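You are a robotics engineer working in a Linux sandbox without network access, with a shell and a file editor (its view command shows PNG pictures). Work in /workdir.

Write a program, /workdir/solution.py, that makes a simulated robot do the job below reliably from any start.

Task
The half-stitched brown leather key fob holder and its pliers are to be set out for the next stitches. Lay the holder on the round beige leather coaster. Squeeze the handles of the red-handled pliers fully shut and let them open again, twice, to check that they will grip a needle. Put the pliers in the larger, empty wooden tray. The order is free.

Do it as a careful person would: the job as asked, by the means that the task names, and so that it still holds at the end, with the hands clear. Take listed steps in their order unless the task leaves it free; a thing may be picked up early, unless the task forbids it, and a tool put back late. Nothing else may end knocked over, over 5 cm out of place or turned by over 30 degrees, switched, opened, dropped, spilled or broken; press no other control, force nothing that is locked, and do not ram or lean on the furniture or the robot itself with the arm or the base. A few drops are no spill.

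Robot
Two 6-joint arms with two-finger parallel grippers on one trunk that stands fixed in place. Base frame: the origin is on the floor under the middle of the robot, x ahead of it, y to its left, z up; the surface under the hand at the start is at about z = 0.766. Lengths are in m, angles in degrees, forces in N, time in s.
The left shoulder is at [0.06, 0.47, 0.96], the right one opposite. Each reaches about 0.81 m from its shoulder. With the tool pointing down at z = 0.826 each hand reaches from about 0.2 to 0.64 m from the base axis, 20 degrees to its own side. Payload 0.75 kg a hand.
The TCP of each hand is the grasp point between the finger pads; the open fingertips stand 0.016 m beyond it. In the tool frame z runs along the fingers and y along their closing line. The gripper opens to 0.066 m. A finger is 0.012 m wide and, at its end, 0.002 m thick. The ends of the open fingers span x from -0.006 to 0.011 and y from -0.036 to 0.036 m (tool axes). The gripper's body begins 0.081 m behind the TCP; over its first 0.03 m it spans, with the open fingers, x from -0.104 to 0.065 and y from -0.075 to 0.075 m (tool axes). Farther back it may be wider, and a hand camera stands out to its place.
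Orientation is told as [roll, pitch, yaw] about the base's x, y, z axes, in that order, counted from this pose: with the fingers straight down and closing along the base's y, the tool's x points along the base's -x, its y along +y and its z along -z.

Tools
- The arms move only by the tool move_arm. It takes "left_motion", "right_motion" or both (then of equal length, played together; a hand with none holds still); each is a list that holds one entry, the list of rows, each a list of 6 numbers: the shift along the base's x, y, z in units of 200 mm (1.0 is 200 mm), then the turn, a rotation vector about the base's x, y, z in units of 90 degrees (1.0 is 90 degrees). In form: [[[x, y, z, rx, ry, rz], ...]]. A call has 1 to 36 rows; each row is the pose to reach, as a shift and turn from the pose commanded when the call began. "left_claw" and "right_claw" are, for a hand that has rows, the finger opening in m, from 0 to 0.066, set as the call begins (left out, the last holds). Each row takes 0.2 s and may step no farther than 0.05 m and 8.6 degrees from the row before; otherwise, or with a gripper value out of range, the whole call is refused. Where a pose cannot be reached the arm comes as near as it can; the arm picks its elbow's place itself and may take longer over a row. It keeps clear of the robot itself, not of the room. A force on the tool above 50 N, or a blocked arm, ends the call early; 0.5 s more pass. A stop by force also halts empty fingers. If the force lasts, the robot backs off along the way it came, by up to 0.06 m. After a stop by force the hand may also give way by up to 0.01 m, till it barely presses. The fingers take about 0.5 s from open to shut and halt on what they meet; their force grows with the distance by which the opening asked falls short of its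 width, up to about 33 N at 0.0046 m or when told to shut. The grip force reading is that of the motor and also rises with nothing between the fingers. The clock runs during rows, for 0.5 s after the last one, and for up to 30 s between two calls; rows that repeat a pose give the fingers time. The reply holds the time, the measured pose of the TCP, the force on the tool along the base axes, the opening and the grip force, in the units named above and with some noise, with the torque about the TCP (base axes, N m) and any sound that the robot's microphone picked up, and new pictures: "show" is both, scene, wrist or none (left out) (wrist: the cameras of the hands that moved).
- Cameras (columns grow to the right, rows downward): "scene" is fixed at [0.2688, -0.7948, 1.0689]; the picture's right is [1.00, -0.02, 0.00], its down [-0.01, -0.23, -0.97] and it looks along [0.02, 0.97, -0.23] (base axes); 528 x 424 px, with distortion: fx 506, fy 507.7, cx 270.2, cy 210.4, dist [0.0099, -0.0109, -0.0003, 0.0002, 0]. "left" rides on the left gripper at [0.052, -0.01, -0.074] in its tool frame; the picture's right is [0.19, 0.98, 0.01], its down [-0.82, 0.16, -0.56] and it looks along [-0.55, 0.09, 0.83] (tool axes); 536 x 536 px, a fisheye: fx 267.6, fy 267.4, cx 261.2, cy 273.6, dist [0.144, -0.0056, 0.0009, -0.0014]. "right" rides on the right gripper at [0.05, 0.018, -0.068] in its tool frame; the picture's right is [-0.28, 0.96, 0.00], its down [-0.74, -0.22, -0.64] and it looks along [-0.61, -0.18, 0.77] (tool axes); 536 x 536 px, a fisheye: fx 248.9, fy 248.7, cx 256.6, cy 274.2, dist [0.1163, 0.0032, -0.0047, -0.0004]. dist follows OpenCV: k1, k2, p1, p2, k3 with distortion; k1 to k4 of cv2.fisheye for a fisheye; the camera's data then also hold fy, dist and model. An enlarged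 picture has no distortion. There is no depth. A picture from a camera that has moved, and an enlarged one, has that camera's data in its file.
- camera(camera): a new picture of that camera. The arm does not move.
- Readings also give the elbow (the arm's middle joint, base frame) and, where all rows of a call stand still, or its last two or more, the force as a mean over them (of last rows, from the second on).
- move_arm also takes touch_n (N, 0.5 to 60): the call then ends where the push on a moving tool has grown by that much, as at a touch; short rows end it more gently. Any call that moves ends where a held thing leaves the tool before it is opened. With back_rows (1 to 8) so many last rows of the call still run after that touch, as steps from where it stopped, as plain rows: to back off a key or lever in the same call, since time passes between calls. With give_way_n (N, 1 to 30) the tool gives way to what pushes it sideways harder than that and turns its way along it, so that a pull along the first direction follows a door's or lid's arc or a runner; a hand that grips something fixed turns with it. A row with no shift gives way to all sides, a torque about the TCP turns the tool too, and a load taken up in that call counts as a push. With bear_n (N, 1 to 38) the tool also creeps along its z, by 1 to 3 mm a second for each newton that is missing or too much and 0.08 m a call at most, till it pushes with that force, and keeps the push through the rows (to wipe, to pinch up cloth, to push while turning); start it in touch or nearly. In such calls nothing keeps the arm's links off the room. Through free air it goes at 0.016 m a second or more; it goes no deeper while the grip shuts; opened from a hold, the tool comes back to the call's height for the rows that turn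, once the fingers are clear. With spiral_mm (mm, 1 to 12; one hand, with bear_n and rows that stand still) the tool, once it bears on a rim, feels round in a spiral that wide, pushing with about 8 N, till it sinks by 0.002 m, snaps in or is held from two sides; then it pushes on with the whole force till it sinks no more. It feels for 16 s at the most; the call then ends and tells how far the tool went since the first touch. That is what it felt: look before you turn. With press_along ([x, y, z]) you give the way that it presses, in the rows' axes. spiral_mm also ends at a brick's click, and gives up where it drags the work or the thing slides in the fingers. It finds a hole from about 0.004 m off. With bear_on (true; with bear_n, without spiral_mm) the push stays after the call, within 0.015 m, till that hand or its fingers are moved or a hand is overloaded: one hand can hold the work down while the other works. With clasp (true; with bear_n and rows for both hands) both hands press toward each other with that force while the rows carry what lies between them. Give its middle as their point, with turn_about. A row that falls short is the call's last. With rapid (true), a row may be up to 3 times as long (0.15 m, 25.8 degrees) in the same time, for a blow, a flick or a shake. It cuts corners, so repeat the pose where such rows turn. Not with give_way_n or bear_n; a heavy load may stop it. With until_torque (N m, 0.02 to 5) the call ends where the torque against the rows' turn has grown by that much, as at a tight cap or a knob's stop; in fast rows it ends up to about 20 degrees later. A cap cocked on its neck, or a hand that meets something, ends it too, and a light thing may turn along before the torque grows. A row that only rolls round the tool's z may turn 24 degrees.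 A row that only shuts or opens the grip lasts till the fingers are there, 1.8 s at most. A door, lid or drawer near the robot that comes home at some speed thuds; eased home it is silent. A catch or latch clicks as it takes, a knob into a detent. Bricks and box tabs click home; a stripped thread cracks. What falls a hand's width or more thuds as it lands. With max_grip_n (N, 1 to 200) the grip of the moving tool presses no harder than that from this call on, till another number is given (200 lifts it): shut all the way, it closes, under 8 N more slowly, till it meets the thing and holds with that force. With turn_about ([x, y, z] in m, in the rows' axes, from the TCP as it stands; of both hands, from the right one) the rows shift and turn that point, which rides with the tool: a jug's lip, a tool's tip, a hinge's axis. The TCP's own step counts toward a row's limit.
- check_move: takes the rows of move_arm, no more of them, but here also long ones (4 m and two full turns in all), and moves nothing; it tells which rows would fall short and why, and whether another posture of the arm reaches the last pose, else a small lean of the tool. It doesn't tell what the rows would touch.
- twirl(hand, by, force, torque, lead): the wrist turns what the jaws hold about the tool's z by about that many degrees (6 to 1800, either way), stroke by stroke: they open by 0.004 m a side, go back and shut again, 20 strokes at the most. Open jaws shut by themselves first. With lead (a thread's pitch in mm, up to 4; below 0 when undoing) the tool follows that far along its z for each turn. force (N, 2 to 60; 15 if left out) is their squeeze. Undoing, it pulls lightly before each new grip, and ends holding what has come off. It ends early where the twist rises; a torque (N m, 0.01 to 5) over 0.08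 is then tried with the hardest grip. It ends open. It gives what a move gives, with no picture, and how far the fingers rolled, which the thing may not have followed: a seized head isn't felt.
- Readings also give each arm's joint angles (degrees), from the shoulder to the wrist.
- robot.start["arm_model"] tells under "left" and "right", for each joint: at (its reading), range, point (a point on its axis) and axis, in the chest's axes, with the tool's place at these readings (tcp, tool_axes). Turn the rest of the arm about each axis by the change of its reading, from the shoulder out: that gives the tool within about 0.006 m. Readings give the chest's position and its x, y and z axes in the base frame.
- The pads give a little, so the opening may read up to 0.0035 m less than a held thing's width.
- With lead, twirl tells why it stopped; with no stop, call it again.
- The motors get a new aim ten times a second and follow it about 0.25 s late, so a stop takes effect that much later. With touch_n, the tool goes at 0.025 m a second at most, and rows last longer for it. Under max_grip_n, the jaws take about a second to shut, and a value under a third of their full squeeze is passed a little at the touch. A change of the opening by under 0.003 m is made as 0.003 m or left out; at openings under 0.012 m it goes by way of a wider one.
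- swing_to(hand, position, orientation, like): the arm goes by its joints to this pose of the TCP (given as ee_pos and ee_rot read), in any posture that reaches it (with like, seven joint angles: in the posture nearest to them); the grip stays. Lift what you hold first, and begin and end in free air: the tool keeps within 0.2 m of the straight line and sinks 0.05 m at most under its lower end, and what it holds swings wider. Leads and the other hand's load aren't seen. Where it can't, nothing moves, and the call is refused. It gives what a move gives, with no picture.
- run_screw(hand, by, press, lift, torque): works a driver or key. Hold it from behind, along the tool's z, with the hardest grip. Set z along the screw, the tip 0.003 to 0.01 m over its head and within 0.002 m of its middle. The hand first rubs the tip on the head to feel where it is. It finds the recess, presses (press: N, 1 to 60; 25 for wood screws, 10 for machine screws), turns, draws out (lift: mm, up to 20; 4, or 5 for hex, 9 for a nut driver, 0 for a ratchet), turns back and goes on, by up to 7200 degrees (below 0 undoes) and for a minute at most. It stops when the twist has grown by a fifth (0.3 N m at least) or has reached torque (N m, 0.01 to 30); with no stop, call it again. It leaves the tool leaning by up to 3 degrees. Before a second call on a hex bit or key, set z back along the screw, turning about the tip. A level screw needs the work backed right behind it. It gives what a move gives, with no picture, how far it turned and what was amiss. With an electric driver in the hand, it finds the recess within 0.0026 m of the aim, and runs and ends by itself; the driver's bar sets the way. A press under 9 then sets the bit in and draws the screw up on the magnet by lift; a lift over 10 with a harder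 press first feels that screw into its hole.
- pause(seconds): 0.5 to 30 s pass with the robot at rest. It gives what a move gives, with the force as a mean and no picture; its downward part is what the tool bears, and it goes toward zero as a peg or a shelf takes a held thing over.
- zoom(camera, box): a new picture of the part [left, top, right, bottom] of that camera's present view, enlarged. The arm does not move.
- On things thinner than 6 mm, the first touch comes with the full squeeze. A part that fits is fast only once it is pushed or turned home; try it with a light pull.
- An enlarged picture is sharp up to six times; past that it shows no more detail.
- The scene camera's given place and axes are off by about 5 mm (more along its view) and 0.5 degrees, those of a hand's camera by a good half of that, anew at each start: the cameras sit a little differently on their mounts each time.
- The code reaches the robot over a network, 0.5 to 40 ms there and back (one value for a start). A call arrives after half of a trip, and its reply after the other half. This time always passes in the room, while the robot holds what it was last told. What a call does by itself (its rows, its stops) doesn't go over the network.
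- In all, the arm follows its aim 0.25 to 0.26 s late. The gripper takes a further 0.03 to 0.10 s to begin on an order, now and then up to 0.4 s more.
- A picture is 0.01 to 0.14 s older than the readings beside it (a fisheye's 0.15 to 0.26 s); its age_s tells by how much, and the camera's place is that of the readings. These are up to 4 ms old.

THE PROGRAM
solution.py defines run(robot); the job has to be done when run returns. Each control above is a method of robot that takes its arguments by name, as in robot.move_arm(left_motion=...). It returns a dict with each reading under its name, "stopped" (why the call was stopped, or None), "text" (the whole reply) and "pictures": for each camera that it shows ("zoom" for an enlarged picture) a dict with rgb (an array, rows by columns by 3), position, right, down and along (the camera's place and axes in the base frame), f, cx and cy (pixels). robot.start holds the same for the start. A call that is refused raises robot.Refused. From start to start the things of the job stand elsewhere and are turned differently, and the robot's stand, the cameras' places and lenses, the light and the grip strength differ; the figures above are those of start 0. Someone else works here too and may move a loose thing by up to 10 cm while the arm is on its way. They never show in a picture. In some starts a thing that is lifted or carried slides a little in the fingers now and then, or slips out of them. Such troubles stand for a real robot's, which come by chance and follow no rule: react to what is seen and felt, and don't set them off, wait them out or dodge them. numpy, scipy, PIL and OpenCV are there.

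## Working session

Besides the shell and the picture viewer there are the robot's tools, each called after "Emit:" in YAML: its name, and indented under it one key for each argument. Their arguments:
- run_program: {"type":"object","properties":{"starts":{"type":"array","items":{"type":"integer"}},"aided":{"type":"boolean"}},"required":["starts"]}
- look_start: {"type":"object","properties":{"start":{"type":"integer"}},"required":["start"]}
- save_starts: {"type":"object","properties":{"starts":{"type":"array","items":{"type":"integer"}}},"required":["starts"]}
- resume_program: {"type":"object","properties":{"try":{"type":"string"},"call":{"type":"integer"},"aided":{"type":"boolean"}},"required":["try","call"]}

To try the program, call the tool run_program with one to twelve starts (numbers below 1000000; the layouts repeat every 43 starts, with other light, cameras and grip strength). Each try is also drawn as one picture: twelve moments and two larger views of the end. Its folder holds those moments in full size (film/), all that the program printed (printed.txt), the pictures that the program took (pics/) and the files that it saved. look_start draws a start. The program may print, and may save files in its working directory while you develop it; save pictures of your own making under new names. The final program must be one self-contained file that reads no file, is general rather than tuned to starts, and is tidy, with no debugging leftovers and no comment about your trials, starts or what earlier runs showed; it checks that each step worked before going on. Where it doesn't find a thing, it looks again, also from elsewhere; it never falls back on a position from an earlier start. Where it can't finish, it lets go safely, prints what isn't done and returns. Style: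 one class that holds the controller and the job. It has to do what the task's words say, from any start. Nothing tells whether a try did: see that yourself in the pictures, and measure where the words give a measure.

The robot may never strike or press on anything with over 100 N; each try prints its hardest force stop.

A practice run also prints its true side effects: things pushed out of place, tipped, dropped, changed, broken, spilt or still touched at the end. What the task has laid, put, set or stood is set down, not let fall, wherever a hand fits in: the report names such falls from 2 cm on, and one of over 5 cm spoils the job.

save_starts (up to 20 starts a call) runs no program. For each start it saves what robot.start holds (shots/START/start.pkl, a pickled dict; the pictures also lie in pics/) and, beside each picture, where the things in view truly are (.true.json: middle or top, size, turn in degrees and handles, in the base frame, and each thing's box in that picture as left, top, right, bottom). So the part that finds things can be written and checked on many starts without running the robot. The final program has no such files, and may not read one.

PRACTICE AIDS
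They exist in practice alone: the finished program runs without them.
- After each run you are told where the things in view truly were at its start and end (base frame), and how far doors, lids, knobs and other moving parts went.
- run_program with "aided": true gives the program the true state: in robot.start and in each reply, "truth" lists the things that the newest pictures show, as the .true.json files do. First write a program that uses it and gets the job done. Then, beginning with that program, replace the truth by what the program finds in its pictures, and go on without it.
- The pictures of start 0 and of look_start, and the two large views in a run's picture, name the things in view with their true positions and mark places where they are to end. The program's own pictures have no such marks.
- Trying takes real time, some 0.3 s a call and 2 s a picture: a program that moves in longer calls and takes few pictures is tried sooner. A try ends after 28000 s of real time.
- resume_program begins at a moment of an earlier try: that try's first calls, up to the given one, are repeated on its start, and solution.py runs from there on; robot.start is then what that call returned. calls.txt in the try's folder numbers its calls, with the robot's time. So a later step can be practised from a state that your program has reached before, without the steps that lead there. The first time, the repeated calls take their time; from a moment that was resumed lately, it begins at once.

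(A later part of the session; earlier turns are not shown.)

Emit:
run_program:
  starts: [4342,4331,4300,4304,4307,4310,4313,4314,4315,4316]

```text
start 4342: the program ran to its end; ended at 370 s after 182 calls; force stops 0; side effects: none; picture: runs/036_start4342/film.png
truly, at the start (base frame, m): leather key fob holder middle [0.631, 0.128, 0.866], turned -142.0 degrees; leather coaster blank middle [0.317, 0.312, 0.856], turned 31.0 degrees; pliers handle middle [0.318, 0.162, 0.859], turned to 11.0 degrees (shut 11.0, open 0.0); needle-nose pliers middle [0.339, 0.143, 0.859], turned 29.0 degrees; finished work tray middle [0.402, -0.242, 0.867], turned 168.0 degrees; clamp screw middle [0.565, 0.448, 0.945], turned to 0.0 degrees (shut 0.0, open 720.0); spare harness needle middle [0.487, 0.23, 0.854], turned -48.0 degrees; clamp jaw middle [0.559, 0.532, 0.947], slid to 0.0 (shut 0.0, open 0.009); opened needle packet middle [0.562, 0.365, 0.854], its own corners [[0.518, 0.395, 0.854], [0.535, 0.319, 0.854], [0.605, 0.335, 0.854], [0.588, 0.41, 0.854]], 100% lying open; thread burner middle [0.573, -0.176, 0.863], turned -35.0 degrees; waxed thread middle [0.566, 0.058, 0.854]; bone folder middle [0.611, 0.285, 0.857], turned -19.0 degrees; thread burner button middle [0.584, -0.184, 0.873], slid to -0.0 (shut 0.0, open 0.002); leather offcut middle [0.655, 0.476, 0.855], turned -66.0 degrees; glue spatula middle [0.708, 0.322, 0.857], turned -12.0 degrees; thread spool middle [0.701, -0.257, 0.876], turned -124.0 degrees
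truly, at the end (base frame, m): leather key fob holder middle [0.316, 0.311, 0.87], turned 159.0 degrees; leather coaster blank middle [0.32, 0.312, 0.856], turned 31.0 degrees; pliers handle middle [0.41, -0.222, 0.865], turned to 11.0 degrees (shut 11.0, open 0.0); needle-nose pliers middle [0.401, -0.248, 0.865], turned -38.0 degrees; finished work tray middle [0.403, -0.242, 0.867], turned 168.0 degrees; car key fob unlock button middle [0.303, 0.325, 0.875], slid to -0.0 (shut 0.0, open 0.001); car key fob lock button middle [0.298, 0.311, 0.875], slid to -0.0 (shut 0.0, open 0.001); car key fob middle [0.319, 0.311, 0.867], turned 159.0 degrees; pen pot middle [0.458, -0.516, 0.903], turned 5.0 degrees; thread tail middle [0.317, 0.254, 0.857]; clamp screw middle [0.565, 0.448, 0.945], turned to 0.0 degrees (shut 0.0, open 720.0); clamp jaw middle [0.559, 0.532, 0.947], slid to 0.0 (shut 0.0, open 0.009); opened needle packet middle [0.562, 0.365, 0.854], its own corners [[0.518, 0.395, 0.854], [0.535, 0.319, 0.854], [0.605, 0.335, 0.854], [0.588, 0.41, 0.854]], 100% lying open; waxed thread middle [0.45, 0.127, 0.856]; bone folder middle [0.611, 0.285, 0.857], turned -19.0 degrees; waxed thread middle [0.512, 0.152, 0.856]
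truly, parts that move: pliers handle turns from 11 (shut) to 0 (open) degrees: 11 at the start, -0 to 11 on the way, 11 at the end; clamp screw turns from 0 (shut) to 720 (open) degrees: 0 at the start, 0 to 0 on the way, 0 at the end; clamp jaw slides from 0 (shut) to 9 (open) mm: 0 at the start, 0 to 0 on the way, 0 at the end; thread burner button slides from 0 (shut) to 2 (open) mm: -0 at the start, -0 to -0 on the way, -0 at the end; car key fob unlock button slides from 0 (shut) to 1 (open) mm: -0 at the start, -0 to -0 on the way, -0 at the end; car key fob lock button slides from 0 (shut) to 1 (open) mm: -0 at the start, -0 to -0 on the way, -0 at the end; brown key loop ring turns from -140 (shut) to 140 (open) degrees: -0 at the start, -0 to -0 on the way, -0 at the end; red key loop rivet slides from 0 (shut) to 2 (open) mm: 0 at the start, 0 to 0 on the way, 0 at the end
Trouble: the fingers shut to 54 mm at the holder

start 4331: the program ran to its end; ended at 298 s after 148 calls; force stops 0; side effects: none; picture: runs/036_start4331/film.png
truly, at the start (base frame, m): leather key fob holder middle [0.657, 0.059, 0.865], turned -144.0 degrees; leather coaster blank middle [0.426, 0.272, 0.854], turned -127.0 degrees; pliers handle middle [0.459, -0.014, 0.858], turned to 11.0 degrees (shut 11.0, open 0.0); needle-nose pliers middle [0.463, -0.041, 0.857], turned -12.0 degrees; finished work tray middle [0.43, -0.38, 0.865], turned -68.0 degrees; opened needle packet middle [0.594, 0.295, 0.853], its own corners [[0.552, 0.325, 0.852], [0.567, 0.25, 0.852], [0.636, 0.264, 0.852], [0.621, 0.339, 0.852]], 100% lying open; bone folder middle [0.641, 0.215, 0.856], turned -21.0 degrees; clamp screw middle [0.6, 0.377, 0.943], turned to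 0.0 degrees (shut 0.0, open 720.0); car key fob unlock button middle [0.639, 0.055, 0.869], slid to -0.0 (shut 0.0, open 0.001); waxed thread middle [0.613, -0.01, 0.854]; lid middle [0.471, 0.521, 0.983], turned -120.0 degrees; thread tail middle [0.662, 0.017, 0.853]; black dye bottle middle [0.471, 0.521, 0.92], turned -120.0 degrees; clamp jaw middle [0.595, 0.46, 0.944], slid to 0.0 (shut 0.0, open 0.009); waxed thread middle [0.701, 0.082, 0.855]; thread burner middle [0.631, -0.171, 0.861], turned -86.0 degrees
truly, at the end (base frame, m): leather key fob holder middle [0.43, 0.273, 0.869], turned -180.0 degrees; leather coaster blank middle [0.428, 0.271, 0.854], turned -127.0 degrees; pliers handle middle [0.447, -0.356, 0.864], turned to 11.0 degrees (shut 11.0, open 0.0); needle-nose pliers middle [0.437, -0.382, 0.863], turned -42.0 degrees; finished work tray middle [0.44, -0.373, 0.865], turned -70.0 degrees; lid middle [0.471, 0.521, 0.983], turned -120.0 degrees; black dye bottle middle [0.471, 0.521, 0.92], turned -120.0 degrees; car key fob unlock button middle [0.413, 0.281, 0.873], slid to -0.0 (shut 0.0, open 0.001); car key fob lock button middle [0.414, 0.266, 0.873], slid to -0.0 (shut 0.0, open 0.001); car key fob middle [0.433, 0.274, 0.866], turned -179.0 degrees; pen pot middle [0.431, -0.661, 0.909], turned 134.0 degrees; clamp jaw middle [0.595, 0.46, 0.944], slid to 0.0 (shut 0.0, open 0.009); clamp screw middle [0.6, 0.377, 0.943], turned to 0.0 degrees (shut 0.0, open 720.0); spare harness needle middle [0.515, 0.199, 0.853], turned -120.0 degrees; opened needle packet middle [0.594, 0.295, 0.853], its own corners [[0.552, 0.325, 0.852], [0.567, 0.25, 0.852], [0.636, 0.264, 0.852], [0.621, 0.339, 0.852]], 100% lying open; leather offcut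 middle [0.601, 0.574, 0.854], turned 33.0 degrees
truly, parts that move: pliers handle turns from 11 (shut) to 0 (open) degrees: 11 at the start, -0 to 11 on the way, 11 at the end; clamp screw turns from 0 (shut) to 720 (open) degrees: 0 at the start, 0 to 0 on the way, 0 at the end; car key fob unlock button slides from 0 (shut) to 1 (open) mm: -0 at the start, -0 to -0 on the way, -0 at the end; clamp jaw slides from 0 (shut) to 9 (open) mm: 0 at the start, 0 to 0 on the way, 0 at the end; thread burner button slides from 0 (shut) to 2 (open) mm: -0 at the start, -0 to -0 on the way, -0 at the end; car key fob lock button slides from 0 (shut) to 1 (open) mm: -0 at the start, -0 to -0 on the way, -0 at the end

start 4300: the program ran to its end; ended at 296 s after 147 calls; force stops 0; side effects: none; picture: runs/036_start4300/film.png
truly, at the start (base frame, m): leather key fob holder middle [0.597, 0.079, 0.777], turned -148.0 degrees; leather coaster blank middle [0.435, 0.24, 0.767], turned 91.0 degrees; pliers handle middle [0.267, 0.051, 0.77], turned to 11.0 degrees (shut 11.0, open 0.0); needle-nose pliers middle [0.29, 0.059, 0.77], turned 88.0 degrees; finished work tray middle [0.356, -0.15, 0.778], turned 56.0 degrees; clamp screw middle [0.565, 0.368, 0.847], turned to 0.0 degrees (shut 0.0, open 720.0); opened needle packet middle [0.555, 0.294, 0.766], its own corners [[0.519, 0.324, 0.766], [0.528, 0.256, 0.766], [0.59, 0.264, 0.766], [0.582, 0.332, 0.766]], 100% lying open; bone folder middle [0.592, 0.22, 0.769], turned -25.0 degrees; car key fob unlock button middle [0.58, 0.077, 0.781], slid to -0.0 (shut 0.0, open 0.001); clamp jaw middle [0.566, 0.442, 0.848], slid to 0.0 (shut 0.0, open 0.008); thread tail middle [0.598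, 0.041, 0.766]; thread burner middle [0.522, -0.125, 0.774], turned -74.0 degrees; glue spatula middle [0.638, 0.315, 0.768], turned -75.0 degrees; thread burner button middle [0.526, -0.137, 0.782], slid to -0.0 (shut 0.0, open 0.002); waxed thread middle [0.649, 0.082, 0.769]; waxed thread middle [0.588, -0.031, 0.766]
truly, at the end (base frame, m): leather key fob holder middle [0.439, 0.242, 0.781], turned 129.0 degrees; leather coaster blank middle [0.441, 0.237, 0.767], turned 91.0 degrees; pliers handle middle [0.351, -0.148, 0.776], turned to 11.0 degrees (shut 11.0, open 0.0); needle-nose pliers middle [0.376, -0.151, 0.776], turned 63.0 degrees; finished work tray middle [0.365, -0.148, 0.778], turned 56.0 degrees; pen pot middle [0.386, 0.574, 0.812], turned -174.0 degrees; car key fob lock button middle [0.424, 0.251, 0.785], slid to -0.0 (shut 0.0, open 0.001); car key fob unlock button middle [0.434, 0.259, 0.785], slid to -0.0 (shut 0.0, open 0.001); car key fob middle [0.44, 0.241, 0.778], turned 129.0 degrees; clamp jaw middle [0.566, 0.442, 0.848], slid to 0.0 (shut 0.0, open 0.008); clamp screw middle [0.565, 0.368, 0.847], turned to 0.0 degrees (shut 0.0, open 720.0); leather wallet back middle [0.573, -0.444, 0.769], turned -87.0 degrees; opened needle packet middle [0.555, 0.294, 0.766], its own corners [[0.519, 0.324, 0.766], [0.528, 0.256, 0.766], [0.59, 0.264, 0.766], [0.582, 0.332, 0.766]], 100% lying open; leather offcut middle [0.578, 0.544, 0.767], turned 29.0 degrees; thread spool middle [0.599, -0.282, 0.786], turned -64.0 degrees; dyeing board middle [0.618, -0.444, 0.767], turned -91.0 degrees
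truly, parts that move: pliers handle turns from 11 (shut) to 0 (open) degrees: 11 at the start, -0 to 11 on the way, 11 at the end; clamp screw turns from 0 (shut) to 720 (open) degrees: 0 at the start, 0 to 0 on the way, 0 at the end; car key fob unlock button slides from 0 (shut) to 1 (open) mm: -0 at the start, -0 to -0 on the way, -0 at the end; clamp jaw slides from 0 (shut) to 8 (open) mm: 0 at the start, 0 to 0 on the way, 0 at the end; thread burner button slides from 0 (shut) to 2 (open) mm: -0 at the start, -0 to -0 on the way, -0 at the end; car key fob lock button slides from 0 (shut) to 1 (open) mm: -0 at the start, -0 to -0 on the way, -0 at the end

start 4304: the program ran to its end; ended at 245 s after 112 calls; force stops 0; side effects: none; picture: runs/036_start4304/film.png
truly, at the start (base frame, m): leather key fob holder middle [0.586, -0.061, 0.756], turned -151.0 degrees; leather coaster blank middle [0.415, 0.128, 0.747], turned 65.0 degrees; pliers handle middle [0.322, -0.028, 0.75], turned to 11.0 degrees (shut 11.0, open 0.0); needle-nose pliers middle [0.318, -0.004, 0.75], turned 170.0 degrees; finished work tray middle [0.346, -0.352, 0.758], turned 176.0 degrees; broken needle point middle [0.549, 0.052, 0.746], turned -121.0 degrees; thread burner button middle [0.526, -0.281, 0.762], slid to -0.0 (shut 0.0, open 0.002); clamp screw middle [0.571, 0.224, 0.825], turned to 0.0 degrees (shut 0.0, open 720.0); thread burner middle [0.534, -0.271, 0.753], turned -128.0 degrees; opened needle packet middle [0.557, 0.152, 0.746], its own corners [[0.523, 0.184, 0.745], [0.528, 0.116, 0.745], [0.59, 0.121, 0.745], [0.585, 0.188, 0.745]], 100% lying open; bone folder middle [0.589, 0.077, 0.748], turned -28.0 degrees; waxed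 thread middle [0.53, -0.121, 0.746]; car key fob middle [0.588, -0.059, 0.754], turned -151.0 degrees; clamp jaw middle [0.576, 0.297, 0.826], slid to 0.0 (shut 0.0, open 0.008); thread spool middle [0.565, -0.421, 0.767], turned -99.0 degrees; glue spatula middle [0.659, 0.14, 0.748], turned -58.0 degrees
truly, at the end (base frame, m): leather key fob holder middle [0.411, 0.125, 0.76], turned -130.0 degrees; leather coaster blank middle [0.415, 0.128, 0.747], turned 66.0 degrees; pliers handle middle [0.344, -0.337, 0.756], turned to 11.0 degrees (shut 11.0, open 0.0); needle-nose pliers middle [0.353, -0.36, 0.755], turned 2.0 degrees; finished work tray middle [0.347, -0.352, 0.758], turned 176.0 degrees; pen pot middle [0.426, -0.591, 0.793], turned -73.0 degrees; thread spool middle [0.565, -0.421, 0.767], turned -99.0 degrees; clamp jaw middle [0.576, 0.297, 0.826], slid to 0.0 (shut 0.0, open 0.008); leather wallet back middle [0.534, -0.571, 0.748], turned -90.0 degrees; thread burner middle [0.534, -0.271, 0.753], turned -128.0 degrees; clamp screw middle [0.571, 0.224, 0.825], turned to 0.0 degrees (shut 0.0, open 720.0); car key fob unlock button middle [0.396, 0.118, 0.764], slid to -0.0 (shut 0.0, open 0.001); car key fob middle [0.412, 0.127, 0.757], turned -130.0 degrees; car key fob lock button middle [0.406, 0.11, 0.764], slid to -0.0 (shut 0.0, open 0.001); leather offcut middle [0.603, 0.372, 0.747], turned -5.0 degrees; dyeing board middle [0.578, -0.574, 0.746], turned -94.0 degrees
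truly, parts that move: pliers handle turns from 11 (shut) to 0 (open) degrees: 11 at the start, -0 to 11 on the way, 11 at the end; thread burner button slides from 0 (shut) to 2 (open) mm: -0 at the start, -0 to -0 on the way, -0 at the end; clamp screw turns from 0 (shut) to 720 (open) degrees: 0 at the start, 0 to 0 on the way, 0 at the end; clamp jaw slides from 0 (shut) to 8 (open) mm: 0 at the start, 0 to 0 on the way, 0 at the end; car key fob lock button slides from 0 (shut) to 1 (open) mm: -0 at the start, -0 to -0 on the way, -0 at the end; car key fob unlock button slides from 0 (shut) to 1 (open) mm: -0 at the start, -0 to -0 on the way, -0 at the end; red key loop rivet slides from 0 (shut) to 2 (open) mm: 0 at the start, 0 to 0 on the way, 0 at the end

start 4307: the program ran to its end; ended at 232 s after 114 calls; force stops 0; side effects: none; picture: runs/036_start4307/film.png
truly, at the start (base frame, m): leather key fob holder middle [0.512, 0.017, 0.757], turned -141.0 degrees; leather coaster blank middle [0.286, 0.127, 0.747], turned 77.0 degrees; pliers handle middle [0.238, -0.016, 0.75], turned to 11.0 degrees (shut 11.0, open 0.0); needle-nose pliers middle [0.214, -0.023, 0.75], turned -92.0 degrees; finished work tray middle [0.355, -0.173, 0.757], turned -81.0 degrees; clamp screw middle [0.446, 0.294, 0.825], turned to 0.0 degrees (shut 0.0, open 720.0); spare harness needle middle [0.37, 0.13, 0.746], turned -49.0 degrees; broken needle point middle [0.402, 0.128, 0.746], turned -92.0 degrees; thread burner button middle [0.482, -0.207, 0.762], slid to -0.0 (shut 0.0, open 0.002); opened needle packet middle [0.445, 0.221, 0.746], its own corners [[0.406, 0.246, 0.746], [0.423, 0.181, 0.746], [0.483, 0.196, 0.746], [0.466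, 0.261, 0.746]], 100% lying open; thread burner middle [0.487, -0.195, 0.754], turned -114.0 degrees; bone folder middle [0.49, 0.153, 0.749], turned -18.0 degrees; spare harness needle middle [0.409, 0.075, 0.746], turned -88.0 degrees; clamp jaw middle [0.438, 0.366, 0.827], slid to 0.0 (shut 0.0, open 0.008); waxed thread middle [0.468, -0.053, 0.746]; spare harness needle middle [0.465, 0.085, 0.746], turned -81.0 degrees
truly, at the end (base frame, m): leather key fob holder middle [0.286, 0.128, 0.76], turned -122.0 degrees; leather coaster blank middle [0.287, 0.129, 0.747], turned 77.0 degrees; pliers handle middle [0.351, -0.176, 0.756], turned to 11.0 degrees (shut 11.0, open 0.0); needle-nose pliers middle [0.328, -0.182, 0.756], turned -97.0 degrees; finished work tray middle [0.356, -0.173, 0.757], turned -81.0 degrees; clamp jaw middle [0.438, 0.366, 0.827], slid to 0.0 (shut 0.0, open 0.008); clamp screw middle [0.446, 0.294, 0.825], turned to 0.0 degrees (shut 0.0, open 720.0); leather offcut middle [0.451, 0.438, 0.747], turned 4.0 degrees; pen pot middle [0.404, -0.564, 0.795], turned -19.0 degrees; leather offcut middle [0.498, 0.477, 0.747], turned -14.0 degrees; punching pad middle [0.465, 0.629, 0.778], turned -86.0 degrees; opened needle packet middle [0.445, 0.221, 0.746], its own corners [[0.406, 0.246, 0.746], [0.423, 0.181, 0.746], [0.483, 0.196, 0.746], [0.466, 0.261, 0.746]], 100% lying open; granite slab middle [0.465, 0.629, 0.76], turned -83.0 degrees; car key fob middle [0.287, 0.13, 0.758], turned -121.0 degrees; car key fob unlock button middle [0.273, 0.118, 0.764], slid to -0.0 (shut 0.0, open 0.001); thread burner button middle [0.482, -0.207, 0.762], slid to -0.0 (shut 0.0, open 0.002)
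truly, parts that move: pliers handle turns from 11 (shut) to 0 (open) degrees: 11 at the start, -0 to 11 on the way, 11 at the end; clamp screw turns from 0 (shut) to 720 (open) degrees: 0 at the start, 0 to 0 on the way, 0 at the end; thread burner button slides from 0 (shut) to 2 (open) mm: -0 at the start, -0 to -0 on the way, -0 at the end; clamp jaw slides from 0 (shut) to 8 (open) mm: 0 at the start, 0 to 0 on the way, 0 at the end; car key fob lock button slides from 0 (shut) to 1 (open) mm: -0 at the start, -0 to -0 on the way, -0 at the end; car key fob unlock button slides from 0 (shut) to 1 (open) mm: -0 at the start, -0 to -0 on the way, -0 at the end; red key loop rivet slides from 0 (shut) to 2 (open) mm: 0 at the start, 0 to 0 on the way, 0 at the end; red key loop ring turns from -140 (shut) to 140 (open) degrees: -0 at the start, -0 to -0 on the way, -0 at the end

start 4310: the program ran to its end; ended at 262 s after 125 calls; force stops 0; side effects: none; picture: runs/036_start4310/film.png
truly, at the start (base frame, m): leather key fob holder middle [0.646, -0.112, 0.879], turned -146.0 degrees; leather coaster blank middle [0.405, 0.064, 0.868], turned 31.0 degrees; pliers handle middle [0.384, -0.107, 0.871], turned to 11.0 degrees (shut 11.0, open 0.0); needle-nose pliers middle [0.358, -0.116, 0.871], turned -91.0 degrees; finished work tray middle [0.423, -0.384, 0.878], turned -87.0 degrees; opened needle packet middle [0.591, 0.128, 0.867], its own corners [[0.55, 0.16, 0.866], [0.562, 0.084, 0.866], [0.632, 0.095, 0.866], [0.62, 0.171, 0.866]], 100% lying open; clamp screw middle [0.6, 0.21, 0.957], turned to 0.0 degrees (shut 0.0, open 720.0); bone folder middle [0.636, 0.046, 0.869], turned -23.0 degrees; lid middle [0.609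, -0.531, 1.023], turned 69.0 degrees; thread burner middle [0.633, -0.349, 0.875], turned -35.0 degrees; clamp jaw middle [0.598, 0.294, 0.959], slid to 0.0 (shut 0.0, open 0.009); waxed thread middle [0.628, -0.227, 0.87]; lid middle [0.382, -0.673, 1.001], turned -91.0 degrees; thread burner button middle [0.644, -0.357, 0.885], slid to -0.0 (shut 0.0, open 0.002); edge gum bottle middle [0.609, -0.531, 0.947], turned 69.0 degrees
truly, at the end (base frame, m): leather key fob holder middle [0.405, 0.065, 0.883], turned -116.0 degrees; leather coaster blank middle [0.405, 0.064, 0.868], turned 31.0 degrees; pliers handle middle [0.439, -0.377, 0.877], turned to 11.0 degrees (shut 11.0, open 0.0); needle-nose pliers middle [0.414, -0.39, 0.877], turned -83.0 degrees; finished work tray middle [0.424, -0.384, 0.878], turned -87.0 degrees; lid middle [0.382, -0.673, 1.001], turned -91.0 degrees; black dye bottle middle [0.382, -0.673, 0.936], turned -91.0 degrees; lid middle [0.609, -0.531, 1.023], turned 69.0 degrees; clamp jaw middle [0.598, 0.294, 0.959], slid to 0.0 (shut 0.0, open 0.009); edge gum bottle middle [0.609, -0.531, 0.947], turned 69.0 degrees; clamp screw middle [0.6, 0.21, 0.957], turned to 0.0 degrees (shut 0.0, open 720.0); thread burner middle [0.633, -0.349, 0.875], turned -35.0 degrees; leather offcut middle [0.64, 0.404, 0.868], turned 12.0 degrees; car key fob middle [0.406, 0.068, 0.88], turned -116.0 degrees; car key fob unlock button middle [0.391, 0.053, 0.887], slid to -0.0 (shut 0.0, open 0.001); thread burner button middle [0.644, -0.357, 0.885], slid to -0.0 (shut 0.0, open 0.002)
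truly, parts that move: pliers handle turns from 11 (shut) to 0 (open) degrees: 11 at the start, -0 to 11 on the way, 11 at the end; clamp screw turns from 0 (shut) to 720 (open) degrees: 0 at the start, 0 to 0 on the way, 0 at the end; clamp jaw slides from 0 (shut) to 9 (open) mm: 0 at the start, 0 to 0 on the way, 0 at the end; thread burner button slides from 0 (shut) to 2 (open) mm: -0 at the start, -0 to -0 on the way, -0 at the end; burnisher spindle turns from 0 (shut) to 360 (open) degrees: 0 at the start, 0 to 0 on the way, 0 at the end; burnisher switch turns from -13 (shut) to 13 (open) degrees: -13 at the start, -13 to -13 on the way, -13 at the end; car key fob unlock button slides from 0 (shut) to 1 (open) mm: -0 at the start, -0 to -0 on the way, -0 at the end; car key fob lock button slides from 0 (shut) to 1 (open) mm: -0 at the start, -0 to -0 on the way, -0 at the end

start 4313: the program ran to its end; ended at 258 s after 123 calls; force stops 0; side effects: none; picture: runs/036_start4313/film.png
truly, at the start (base frame, m): leather key fob holder middle [0.584, -0.02, 0.751], turned -144.0 degrees; leather coaster blank middle [0.363, 0.111, 0.742], turned -126.0 degrees; pliers handle middle [0.414, -0.091, 0.745], turned to 11.0 degrees (shut 11.0, open 0.0); needle-nose pliers middle [0.395, -0.076, 0.745], turned -148.0 degrees; finished work tray middle [0.343, -0.385, 0.752], turned -150.0 degrees; broken needle point middle [0.459, 0.109, 0.741], turned -91.0 degrees; spare harness needle middle [0.46, 0.08, 0.741], turned -51.0 degrees; lid middle [0.492, -0.473, 0.854], turned 19.0 degrees; spare harness needle middle [0.491, 0.105, 0.741], turned -59.0 degrees; clamp screw middle [0.534, 0.26, 0.82], turned to 0.0 degrees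 (shut 0.0, open 720.0); opened needle packet middle [0.529, 0.187, 0.741], its own corners [[0.492, 0.215, 0.741], [0.505, 0.148, 0.74], [0.566, 0.16, 0.741], [0.553, 0.226, 0.741]], 100% lying open; spare harness needle middle [0.546, 0.067, 0.741], turned -43.0 degrees; bone folder middle [0.57, 0.117, 0.743], turned -21.0 degrees; saddle tan dye bottle middle [0.492, -0.473, 0.799], turned 19.0 degrees; clamp jaw middle [0.53, 0.333, 0.821], slid to 0.0 (shut 0.0, open 0.007); car key fob unlock button middle [0.568, -0.023, 0.755], slid to -0.0 (shut 0.0, open 0.001)
truly, at the end (base frame, m): leather key fob holder middle [0.364, 0.11, 0.755], turned -145.0 degrees; leather coaster blank middle [0.365, 0.112, 0.742], turned -126.0 degrees; pliers handle middle [0.36, -0.393, 0.75], turned to 11.0 degrees (shut 11.0, open 0.0); needle-nose pliers middle [0.34, -0.379, 0.75], turned -145.0 degrees; finished work tray middle [0.343, -0.384, 0.752], turned -150.0 degrees; lid middle [0.492, -0.473, 0.854], turned 19.0 degrees; lid middle [0.37, -0.628, 0.854], turned -33.0 degrees; saddle tan dye bottle middle [0.492, -0.473, 0.799], turned 19.0 degrees; black dye bottle middle [0.37, -0.628, 0.799], turned -33.0 degrees; clamp jaw middle [0.53, 0.333, 0.821], slid to 0.0 (shut 0.0, open 0.007); clamp screw middle [0.534, 0.26, 0.82], turned to 0.0 degrees (shut 0.0, open 720.0); leather offcut middle [0.535, 0.433, 0.742], turned 33.0 degrees; thread burner middle [0.51, -0.227, 0.748], turned -36.0 degrees; thread burner button middle [0.52, -0.235, 0.757], slid to -0.0 (shut 0.0, open 0.002); car key fob unlock button middle [0.349, 0.107, 0.759], slid to -0.0 (shut 0.0, open 0.001); car key fob middle [0.366, 0.111, 0.752], turned -145.0 degrees
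truly, parts that move: pliers handle turns from 11 (shut) to 0 (open) degrees: 11 at the start, -0 to 11 on the way, 11 at the end; clamp screw turns from 0 (shut) to 720 (open) degrees: 0 at the start, 0 to 0 on the way, 0 at the end; clamp jaw slides from 0 (shut) to 7 (open) mm: 0 at the start, 0 to 0 on the way, 0 at the end; car key fob unlock button slides from 0 (shut) to 1 (open) mm: -0 at the start, -0 to -0 on the way, -0 at the end; thread burner button slides from 0 (shut) to 2 (open) mm: -0 at the start, -0 to -0 on the way, -0 at the end; car key fob lock button slides from 0 (shut) to 1 (open) mm: -0 at the start, -0 to -0 on the way, -0 at the end; bench lamp head turns from -35 (shut) to 25 (open) degrees: -0 at the start, -0 to -0 on the way, -0 at the end; burnisher spindle turns from 0 (shut) to 360 (open) degrees: 0 at the start, 0 to 0 on the way, 0 at the end

start 4314: the program ran to its end; ended at 377 s after 190 calls; force stops 0; side effects: none; picture: runs/036_start4314/film.png
truly, at the start (base frame, m): leather key fob holder middle [0.592, 0.073, 0.768], turned -140.0 degrees; leather coaster blank middle [0.421, 0.145, 0.758], turned 124.0 degrees; pliers handle middle [0.313, 0.062, 0.761], turned to 11.0 degrees (shut 11.0, open 0.0); needle-nose pliers middle [0.3, 0.042, 0.761], turned -53.0 degrees; finished work tray middle [0.399, -0.237, 0.769], turned 2.0 degrees; clamp screw middle [0.524, 0.353, 0.837], turned to 0.0 degrees (shut 0.0, open 720.0); clamp jaw middle [0.515, 0.427, 0.839], slid to 0.0 (shut 0.0, open 0.008); opened needle packet middle [0.523, 0.279, 0.757], its own corners [[0.484, 0.304, 0.757], [0.502, 0.238, 0.757], [0.562, 0.254, 0.757], [0.545, 0.32, 0.757]], 100% lying open; bone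 folder middle [0.57, 0.211, 0.759], turned -17.0 degrees; spare harness needle middle [0.496, 0.086, 0.757], turned -107.0 degrees; glue spatula middle [0.633, 0.262, 0.759], turned -42.0 degrees; leather offcut middle [0.638, 0.387, 0.758], turned -76.0 degrees; waxed thread middle [0.629, 0.12, 0.761]; leather strap middle [0.67, 0.349, 0.758], turned 19.0 degrees; lid middle [0.589, -0.33, 0.897], turned -133.0 degrees; thread burner middle [0.557, -0.196, 0.765], turned -60.0 degrees
truly, at the end (base frame, m): leather key fob holder middle [0.422, 0.144, 0.771], turned 169.0 degrees; leather coaster blank middle [0.422, 0.145, 0.758], turned 124.0 degrees; pliers handle middle [0.393, -0.225, 0.767], turned to 11.0 degrees (shut 11.0, open 0.0); needle-nose pliers middle [0.403, -0.247, 0.767], turned 6.0 degrees; finished work tray middle [0.399, -0.236, 0.769], turned 2.0 degrees; clamp jaw middle [0.515, 0.427, 0.839], slid to 0.0 (shut 0.0, open 0.008); lid middle [0.53, -0.442, 0.876], turned 161.0 degrees; clamp screw middle [0.524, 0.353, 0.837], turned to 0.0 degrees (shut 0.0, open 720.0); black dye bottle middle [0.53, -0.442, 0.819], turned 161.0 degrees; lid middle [0.589, -0.33, 0.897], turned -133.0 degrees; car key fob unlock button middle [0.409, 0.154, 0.775], slid to -0.0 (shut 0.0, open 0.001); opened needle packet middle [0.523, 0.279, 0.757], its own corners [[0.484, 0.304, 0.757], [0.502, 0.238, 0.757], [0.562, 0.254, 0.757], [0.545, 0.32, 0.757]], 100% lying open; car key fob lock button middle [0.406, 0.142, 0.775], slid to -0.0 (shut 0.0, open 0.001); edge gum bottle middle [0.589, -0.33, 0.829], turned -133.0 degrees; car key fob middle [0.425, 0.144, 0.769], turned 167.0 degrees; spare harness needle middle [0.495, 0.171, 0.757], turned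 -82.0 degrees
truly, parts that move: pliers handle turns from 11 (shut) to 0 (open) degrees: 11 at the start, -0 to 11 on the way, 11 at the end; clamp screw turns from 0 (shut) to 720 (open) degrees: 0 at the start, 0 to 0 on the way, 0 at the end; clamp jaw slides from 0 (shut) to 8 (open) mm: 0 at the start, 0 to 0 on the way, 0 at the end; thread burner button slides from 0 (shut) to 2 (open) mm: -0 at the start, -0 to -0 on the way, -0 at the end; car key fob unlock button slides from 0 (shut) to 1 (open) mm: -0 at the start, -0 to -0 on the way, -0 at the end; car key fob lock button slides from 0 (shut) to 1 (open) mm: -0 at the start, -0 to -0 on the way, -0 at the end
Trouble: the right hand was stopped: stopped in row 8 (right hand): the held thing left the tool; the commanded pose is now the measured one
Trouble: the right hand was stopped: stopped in row 11 (right hand): the held thing left the tool; the commanded pose is now the measured one
Trouble: the left hand was stopped: stopped in row 13 (left hand): the held thing left the tool; the commanded pose is now the measured one

start 4315: the program ran to its end; ended at 418 s after 203 calls; force stops 0; side effects: none; picture: runs/036_start4315/film.png
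truly, at the start (base frame, m): leather key fob holder middle [0.625, 0.082, 0.869], turned -145.0 degrees; leather coaster blank middle [0.309, 0.268, 0.858], turned 21.0 degrees; pliers handle middle [0.359, 0.171, 0.861], turned to 11.0 degrees (shut 11.0, open 0.0); needle-nose pliers middle [0.383, 0.158, 0.861], turned 42.0 degrees; finished work tray middle [0.33, -0.249, 0.869], turned 131.0 degrees; spare harness needle middle [0.519, 0.209, 0.857], turned -81.0 degrees; waxed thread middle [0.589, 0.005, 0.858]; spare harness needle middle [0.531, 0.14, 0.857], turned -124.0 degrees; clamp screw middle [0.577, 0.402, 0.947], turned to 0.0 degrees (shut 0.0, open 720.0); spare harness needle middle [0.562, 0.175, 0.857], turned -77.0 degrees; thread burner middle [0.598, -0.198, 0.865], turned -122.0 degrees; opened needle packet middle [0.568, 0.319, 0.857], its own corners [[0.527, 0.351, 0.856], [0.54, 0.276, 0.856], [0.609, 0.288, 0.856], [0.597, 0.363, 0.856]], 100% lying open; bone folder middle [0.614, 0.239, 0.859], turned -22.0 degrees; lid middle [0.584, -0.359, 0.995], turned -95.0 degrees
truly, at the end (base frame, m): leather key fob holder middle [0.312, 0.267, 0.873], turned 167.0 degrees; leather coaster blank middle [0.311, 0.267, 0.858], turned 21.0 degrees; pliers handle middle [0.338, -0.232, 0.867], turned to 11.0 degrees (shut 11.0, open 0.0); needle-nose pliers middle [0.326, -0.257, 0.867], turned -45.0 degrees; finished work tray middle [0.331, -0.248, 0.869], turned 131.0 degrees; lid middle [0.452, -0.5, 0.975], turned 126.0 degrees; car key fob unlock button middle [0.297, 0.279, 0.877], slid to -0.0 (shut 0.0, open 0.001); car key fob lock button middle [0.294, 0.265, 0.877], slid to -0.0 (shut 0.0, open 0.001); car key fob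 middle [0.315, 0.268, 0.87], turned 168.0 degrees; black dye bottle middle [0.452, -0.5, 0.918], turned 126.0 degrees; thread tail middle [0.315, 0.21, 0.86]; clamp screw middle [0.577, 0.402, 0.947], turned to 0.0 degrees (shut 0.0, open 720.0); lid middle [0.584, -0.359, 0.995], turned -95.0 degrees; clamp jaw middle [0.574, 0.485, 0.948], slid to 0.0 (shut 0.0, open 0.009); edge gum bottle middle [0.584, -0.359, 0.928], turned -95.0 degrees; opened needle packet middle [0.568, 0.319, 0.857], its own corners [[0.527, 0.351, 0.856], [0.54, 0.276, 0.856], [0.609, 0.288, 0.856], [0.597, 0.363, 0.856]], 100% lying open
truly, parts that move: pliers handle turns from 11 (shut) to 0 (open) degrees: 11 at the start, -0 to 11 on the way, 11 at the end; clamp screw turns from 0 (shut) to 720 (open) degrees: 0 at the start, 0 to 0 on the way, 0 at the end; thread burner button slides from 0 (shut) to 2 (open) mm: -0 at the start, -0 to -0 on the way, -0 at the end; car key fob lock button slides from 0 (shut) to 1 (open) mm: -0 at the start, -0 to -0 on the way, -0 at the end; car key fob unlock button slides from 0 (shut) to 1 (open) mm: -0 at the start, -0 to -0 on the way, -0 at the end; clamp jaw slides from 0 (shut) to 9 (open) mm: 0 at the start, 0 to 0 on the way, 0 at the end
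Trouble: the left hand was stopped: stopped in row 5 (left hand): the held thing left the tool; the commanded pose is now the measured one
Trouble: the left hand was stopped: stopped in row 8 (left hand): the held thing left the tool; the commanded pose is now the measured one

start 4316: the program ran to its end; ended at 234 s after 111 calls; force stops 0; side effects: none; picture: runs/036_start4316/film.png
truly, at the start (base frame, m): leather key fob holder middle [0.537, 0.067, 0.758], turned -142.0 degrees; leather coaster blank middle [0.326, 0.22, 0.749], turned 152.0 degrees; pliers handle middle [0.296, 0.023, 0.751], turned to 11.0 degrees (shut 11.0, open 0.0); needle-nose pliers middle [0.31, 0.004, 0.751], turned 16.0 degrees; finished work tray middle [0.351, -0.154, 0.759], turned 175.0 degrees; broken needle point middle [0.416, 0.193, 0.747], turned -36.0 degrees; spare harness needle middle [0.432, 0.196, 0.747], turned -28.0 degrees; spare harness needle middle [0.47, 0.128, 0.747], turned -121.0 degrees; clamp screw middle [0.478, 0.341, 0.825], turned to 0.0 degrees (shut 0.0, open 720.0); thread burner middle [0.49, -0.18, 0.755], turned -82.0 degrees; thread burner button middle [0.492, -0.192, 0.763], slid to -0.0 (shut 0.0, open 0.002); opened needle packet middle [0.476, 0.269, 0.748], its own corners [[0.438, 0.295, 0.747], [0.454, 0.23, 0.747], [0.513, 0.244, 0.747], [0.498, 0.309, 0.747]], 100% lying open; bone folder middle [0.519, 0.202, 0.75], turned -19.0 degrees; car key fob unlock button middle [0.522, 0.063, 0.762], slid to -0.0 (shut 0.0, open 0.001); car key fob middle [0.539, 0.069, 0.755], turned -142.0 degrees; waxed thread middle [0.506, 0.019, 0.749]
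truly, at the end (base frame, m): leather key fob holder middle [0.327, 0.221, 0.761], turned -113.0 degrees; leather coaster blank middle [0.327, 0.223, 0.749], turned 151.0 degrees; pliers handle middle [0.345, -0.141, 0.757], turned to 11.0 degrees (shut 11.0, open 0.0); needle-nose pliers middle [0.353, -0.163, 0.757], turned -1.0 degrees; finished work tray middle [0.352, -0.148, 0.759], turned 174.0 degrees; clamp jaw middle [0.471, 0.413, 0.827], slid to 0.0 (shut 0.0, open 0.007); clamp screw middle [0.478, 0.341, 0.825], turned to 0.0 degrees (shut 0.0, open 720.0); car key fob middle [0.327, 0.223, 0.759], turned -114.0 degrees; car key fob unlock button middle [0.314, 0.21, 0.765], slid to -0.0 (shut 0.0, open 0.001); car key fob lock button middle [0.326, 0.205, 0.765], slid to -0.0 (shut 0.0, open 0.001); leather offcut middle [0.473, 0.511, 0.748], turned 35.0 degrees; lid middle [0.567, 0.428, 0.869], turned -86.0 degrees; opened needle packet middle [0.476, 0.269, 0.748], its own corners [[0.438, 0.295, 0.747], [0.454, 0.23, 0.747], [0.513, 0.244, 0.747], [0.498, 0.309, 0.747]], 100% lying open; edge gum bottle middle [0.567, 0.428, 0.81], turned -86.0 degrees; leather wallet back middle [0.567, -0.436, 0.75], turned -81.0 degrees; spare harness needle middle [0.429, 0.159, 0.747], turned -105.0 degrees
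truly, parts that move: pliers handle turns from 11 (shut) to 0 (open) degrees: 11 at the start, -0 to 11 on the way, 11 at the end; clamp screw turns from 0 (shut) to 720 (open) degrees: 0 at the start, 0 to 0 on the way, 0 at the end; thread burner button slides from 0 (shut) to 2 (open) mm: -0 at the start, -0 to -0 on the way, -0 at the end; car key fob unlock button slides from 0 (shut) to 1 (open) mm: -0 at the start, -0 to -0 on the way, -0 at the end; clamp jaw slides from 0 (shut) to 7 (open) mm: 0 at the start, 0 to 0 on the way, 0 at the end; car key fob lock button slides from 0 (shut) to 1 (open) mm: -0 at the start, -0 to -0 on the way, -0 at the end
```

View /workdir/runs/036_start4342/film.png

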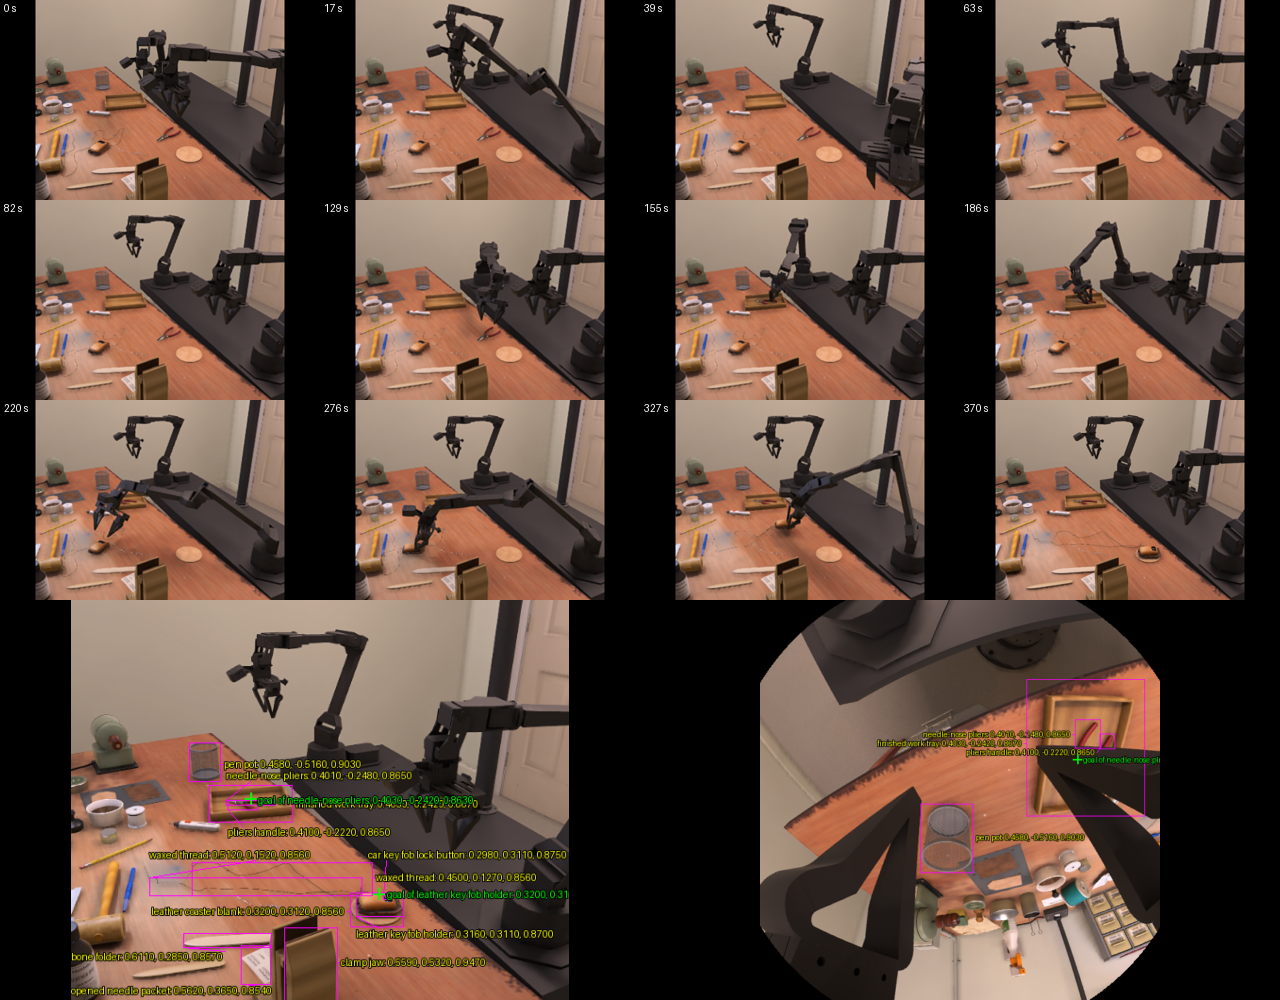

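View /workdir/runs/036_start4314/film.png

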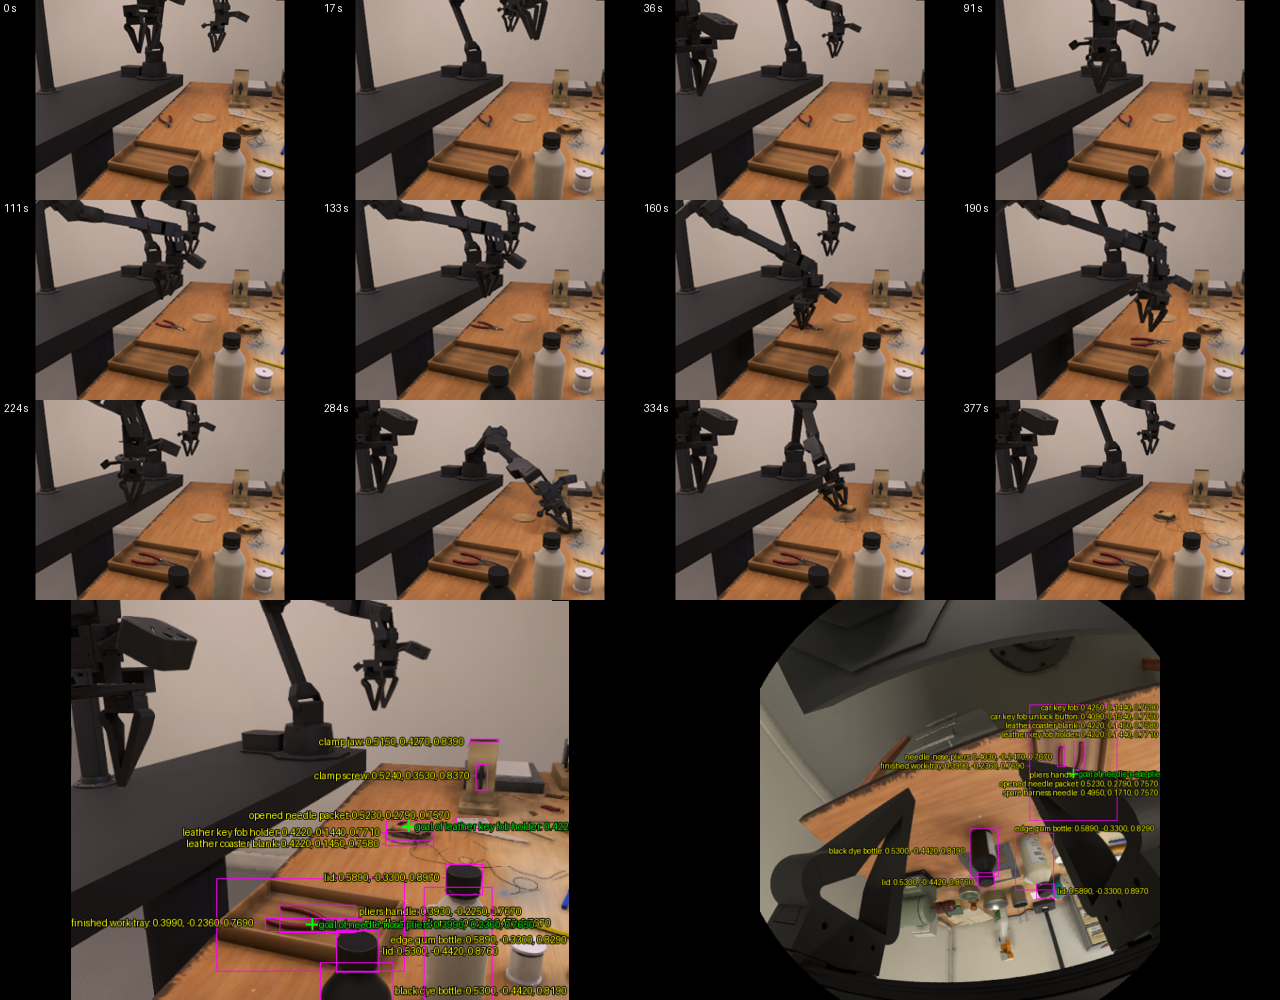

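```bash
cd /workdir && for d in runs/036_*; do echo "== $d"; cat $d/printed.txt; done; ls runs/036_start4342 runs/036_start4342/film; head -5 runs/036_start4342/calls.txt
```

```text
== runs/036_start4300
== runs/036_start4304
== runs/036_start4307
== runs/036_start4310
== runs/036_start4313
== runs/036_start4314
Trouble: the right hand was stopped: stopped in row 8 (right hand): the held thing left the tool; the commanded pose is now the measured one
Trouble: the right hand was stopped: stopped in row 11 (right hand): the held thing left the tool; the commanded pose is now the measured one
Trouble: the left hand was stopped: stopped in row 13 (left hand): the held thing left the tool; the commanded pose is now the measured one
== runs/036_start4315
Trouble: the left hand was stopped: stopped in row 5 (left hand): the held thing left the tool; the commanded pose is now the measured one
Trouble: the left hand was stopped: stopped in row 8 (left hand): the held thing left the tool; the commanded pose is now the measured one
== runs/036_start4316
== runs/036_start4331
== runs/036_start4342
Trouble: the fingers shut to 54 mm at the holder
runs/036_start4342:
calls.txt
film
film.png
pics
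printed.txt
solution.py

runs/036_start4342/film:
00_0s.png
01_17s.png
02_39s.png
03_63s.png
04_82s.png
05_129s.png
06_155s.png
07_186s.png
08_220s.png
09_276s.png
10_327s.png
11_370s.png
1 1.4 s move_arm
2 3.7 s move_arm
3 5.7 s move_arm
4 9.4 s move_arm
5 10.8 s move_arm
```

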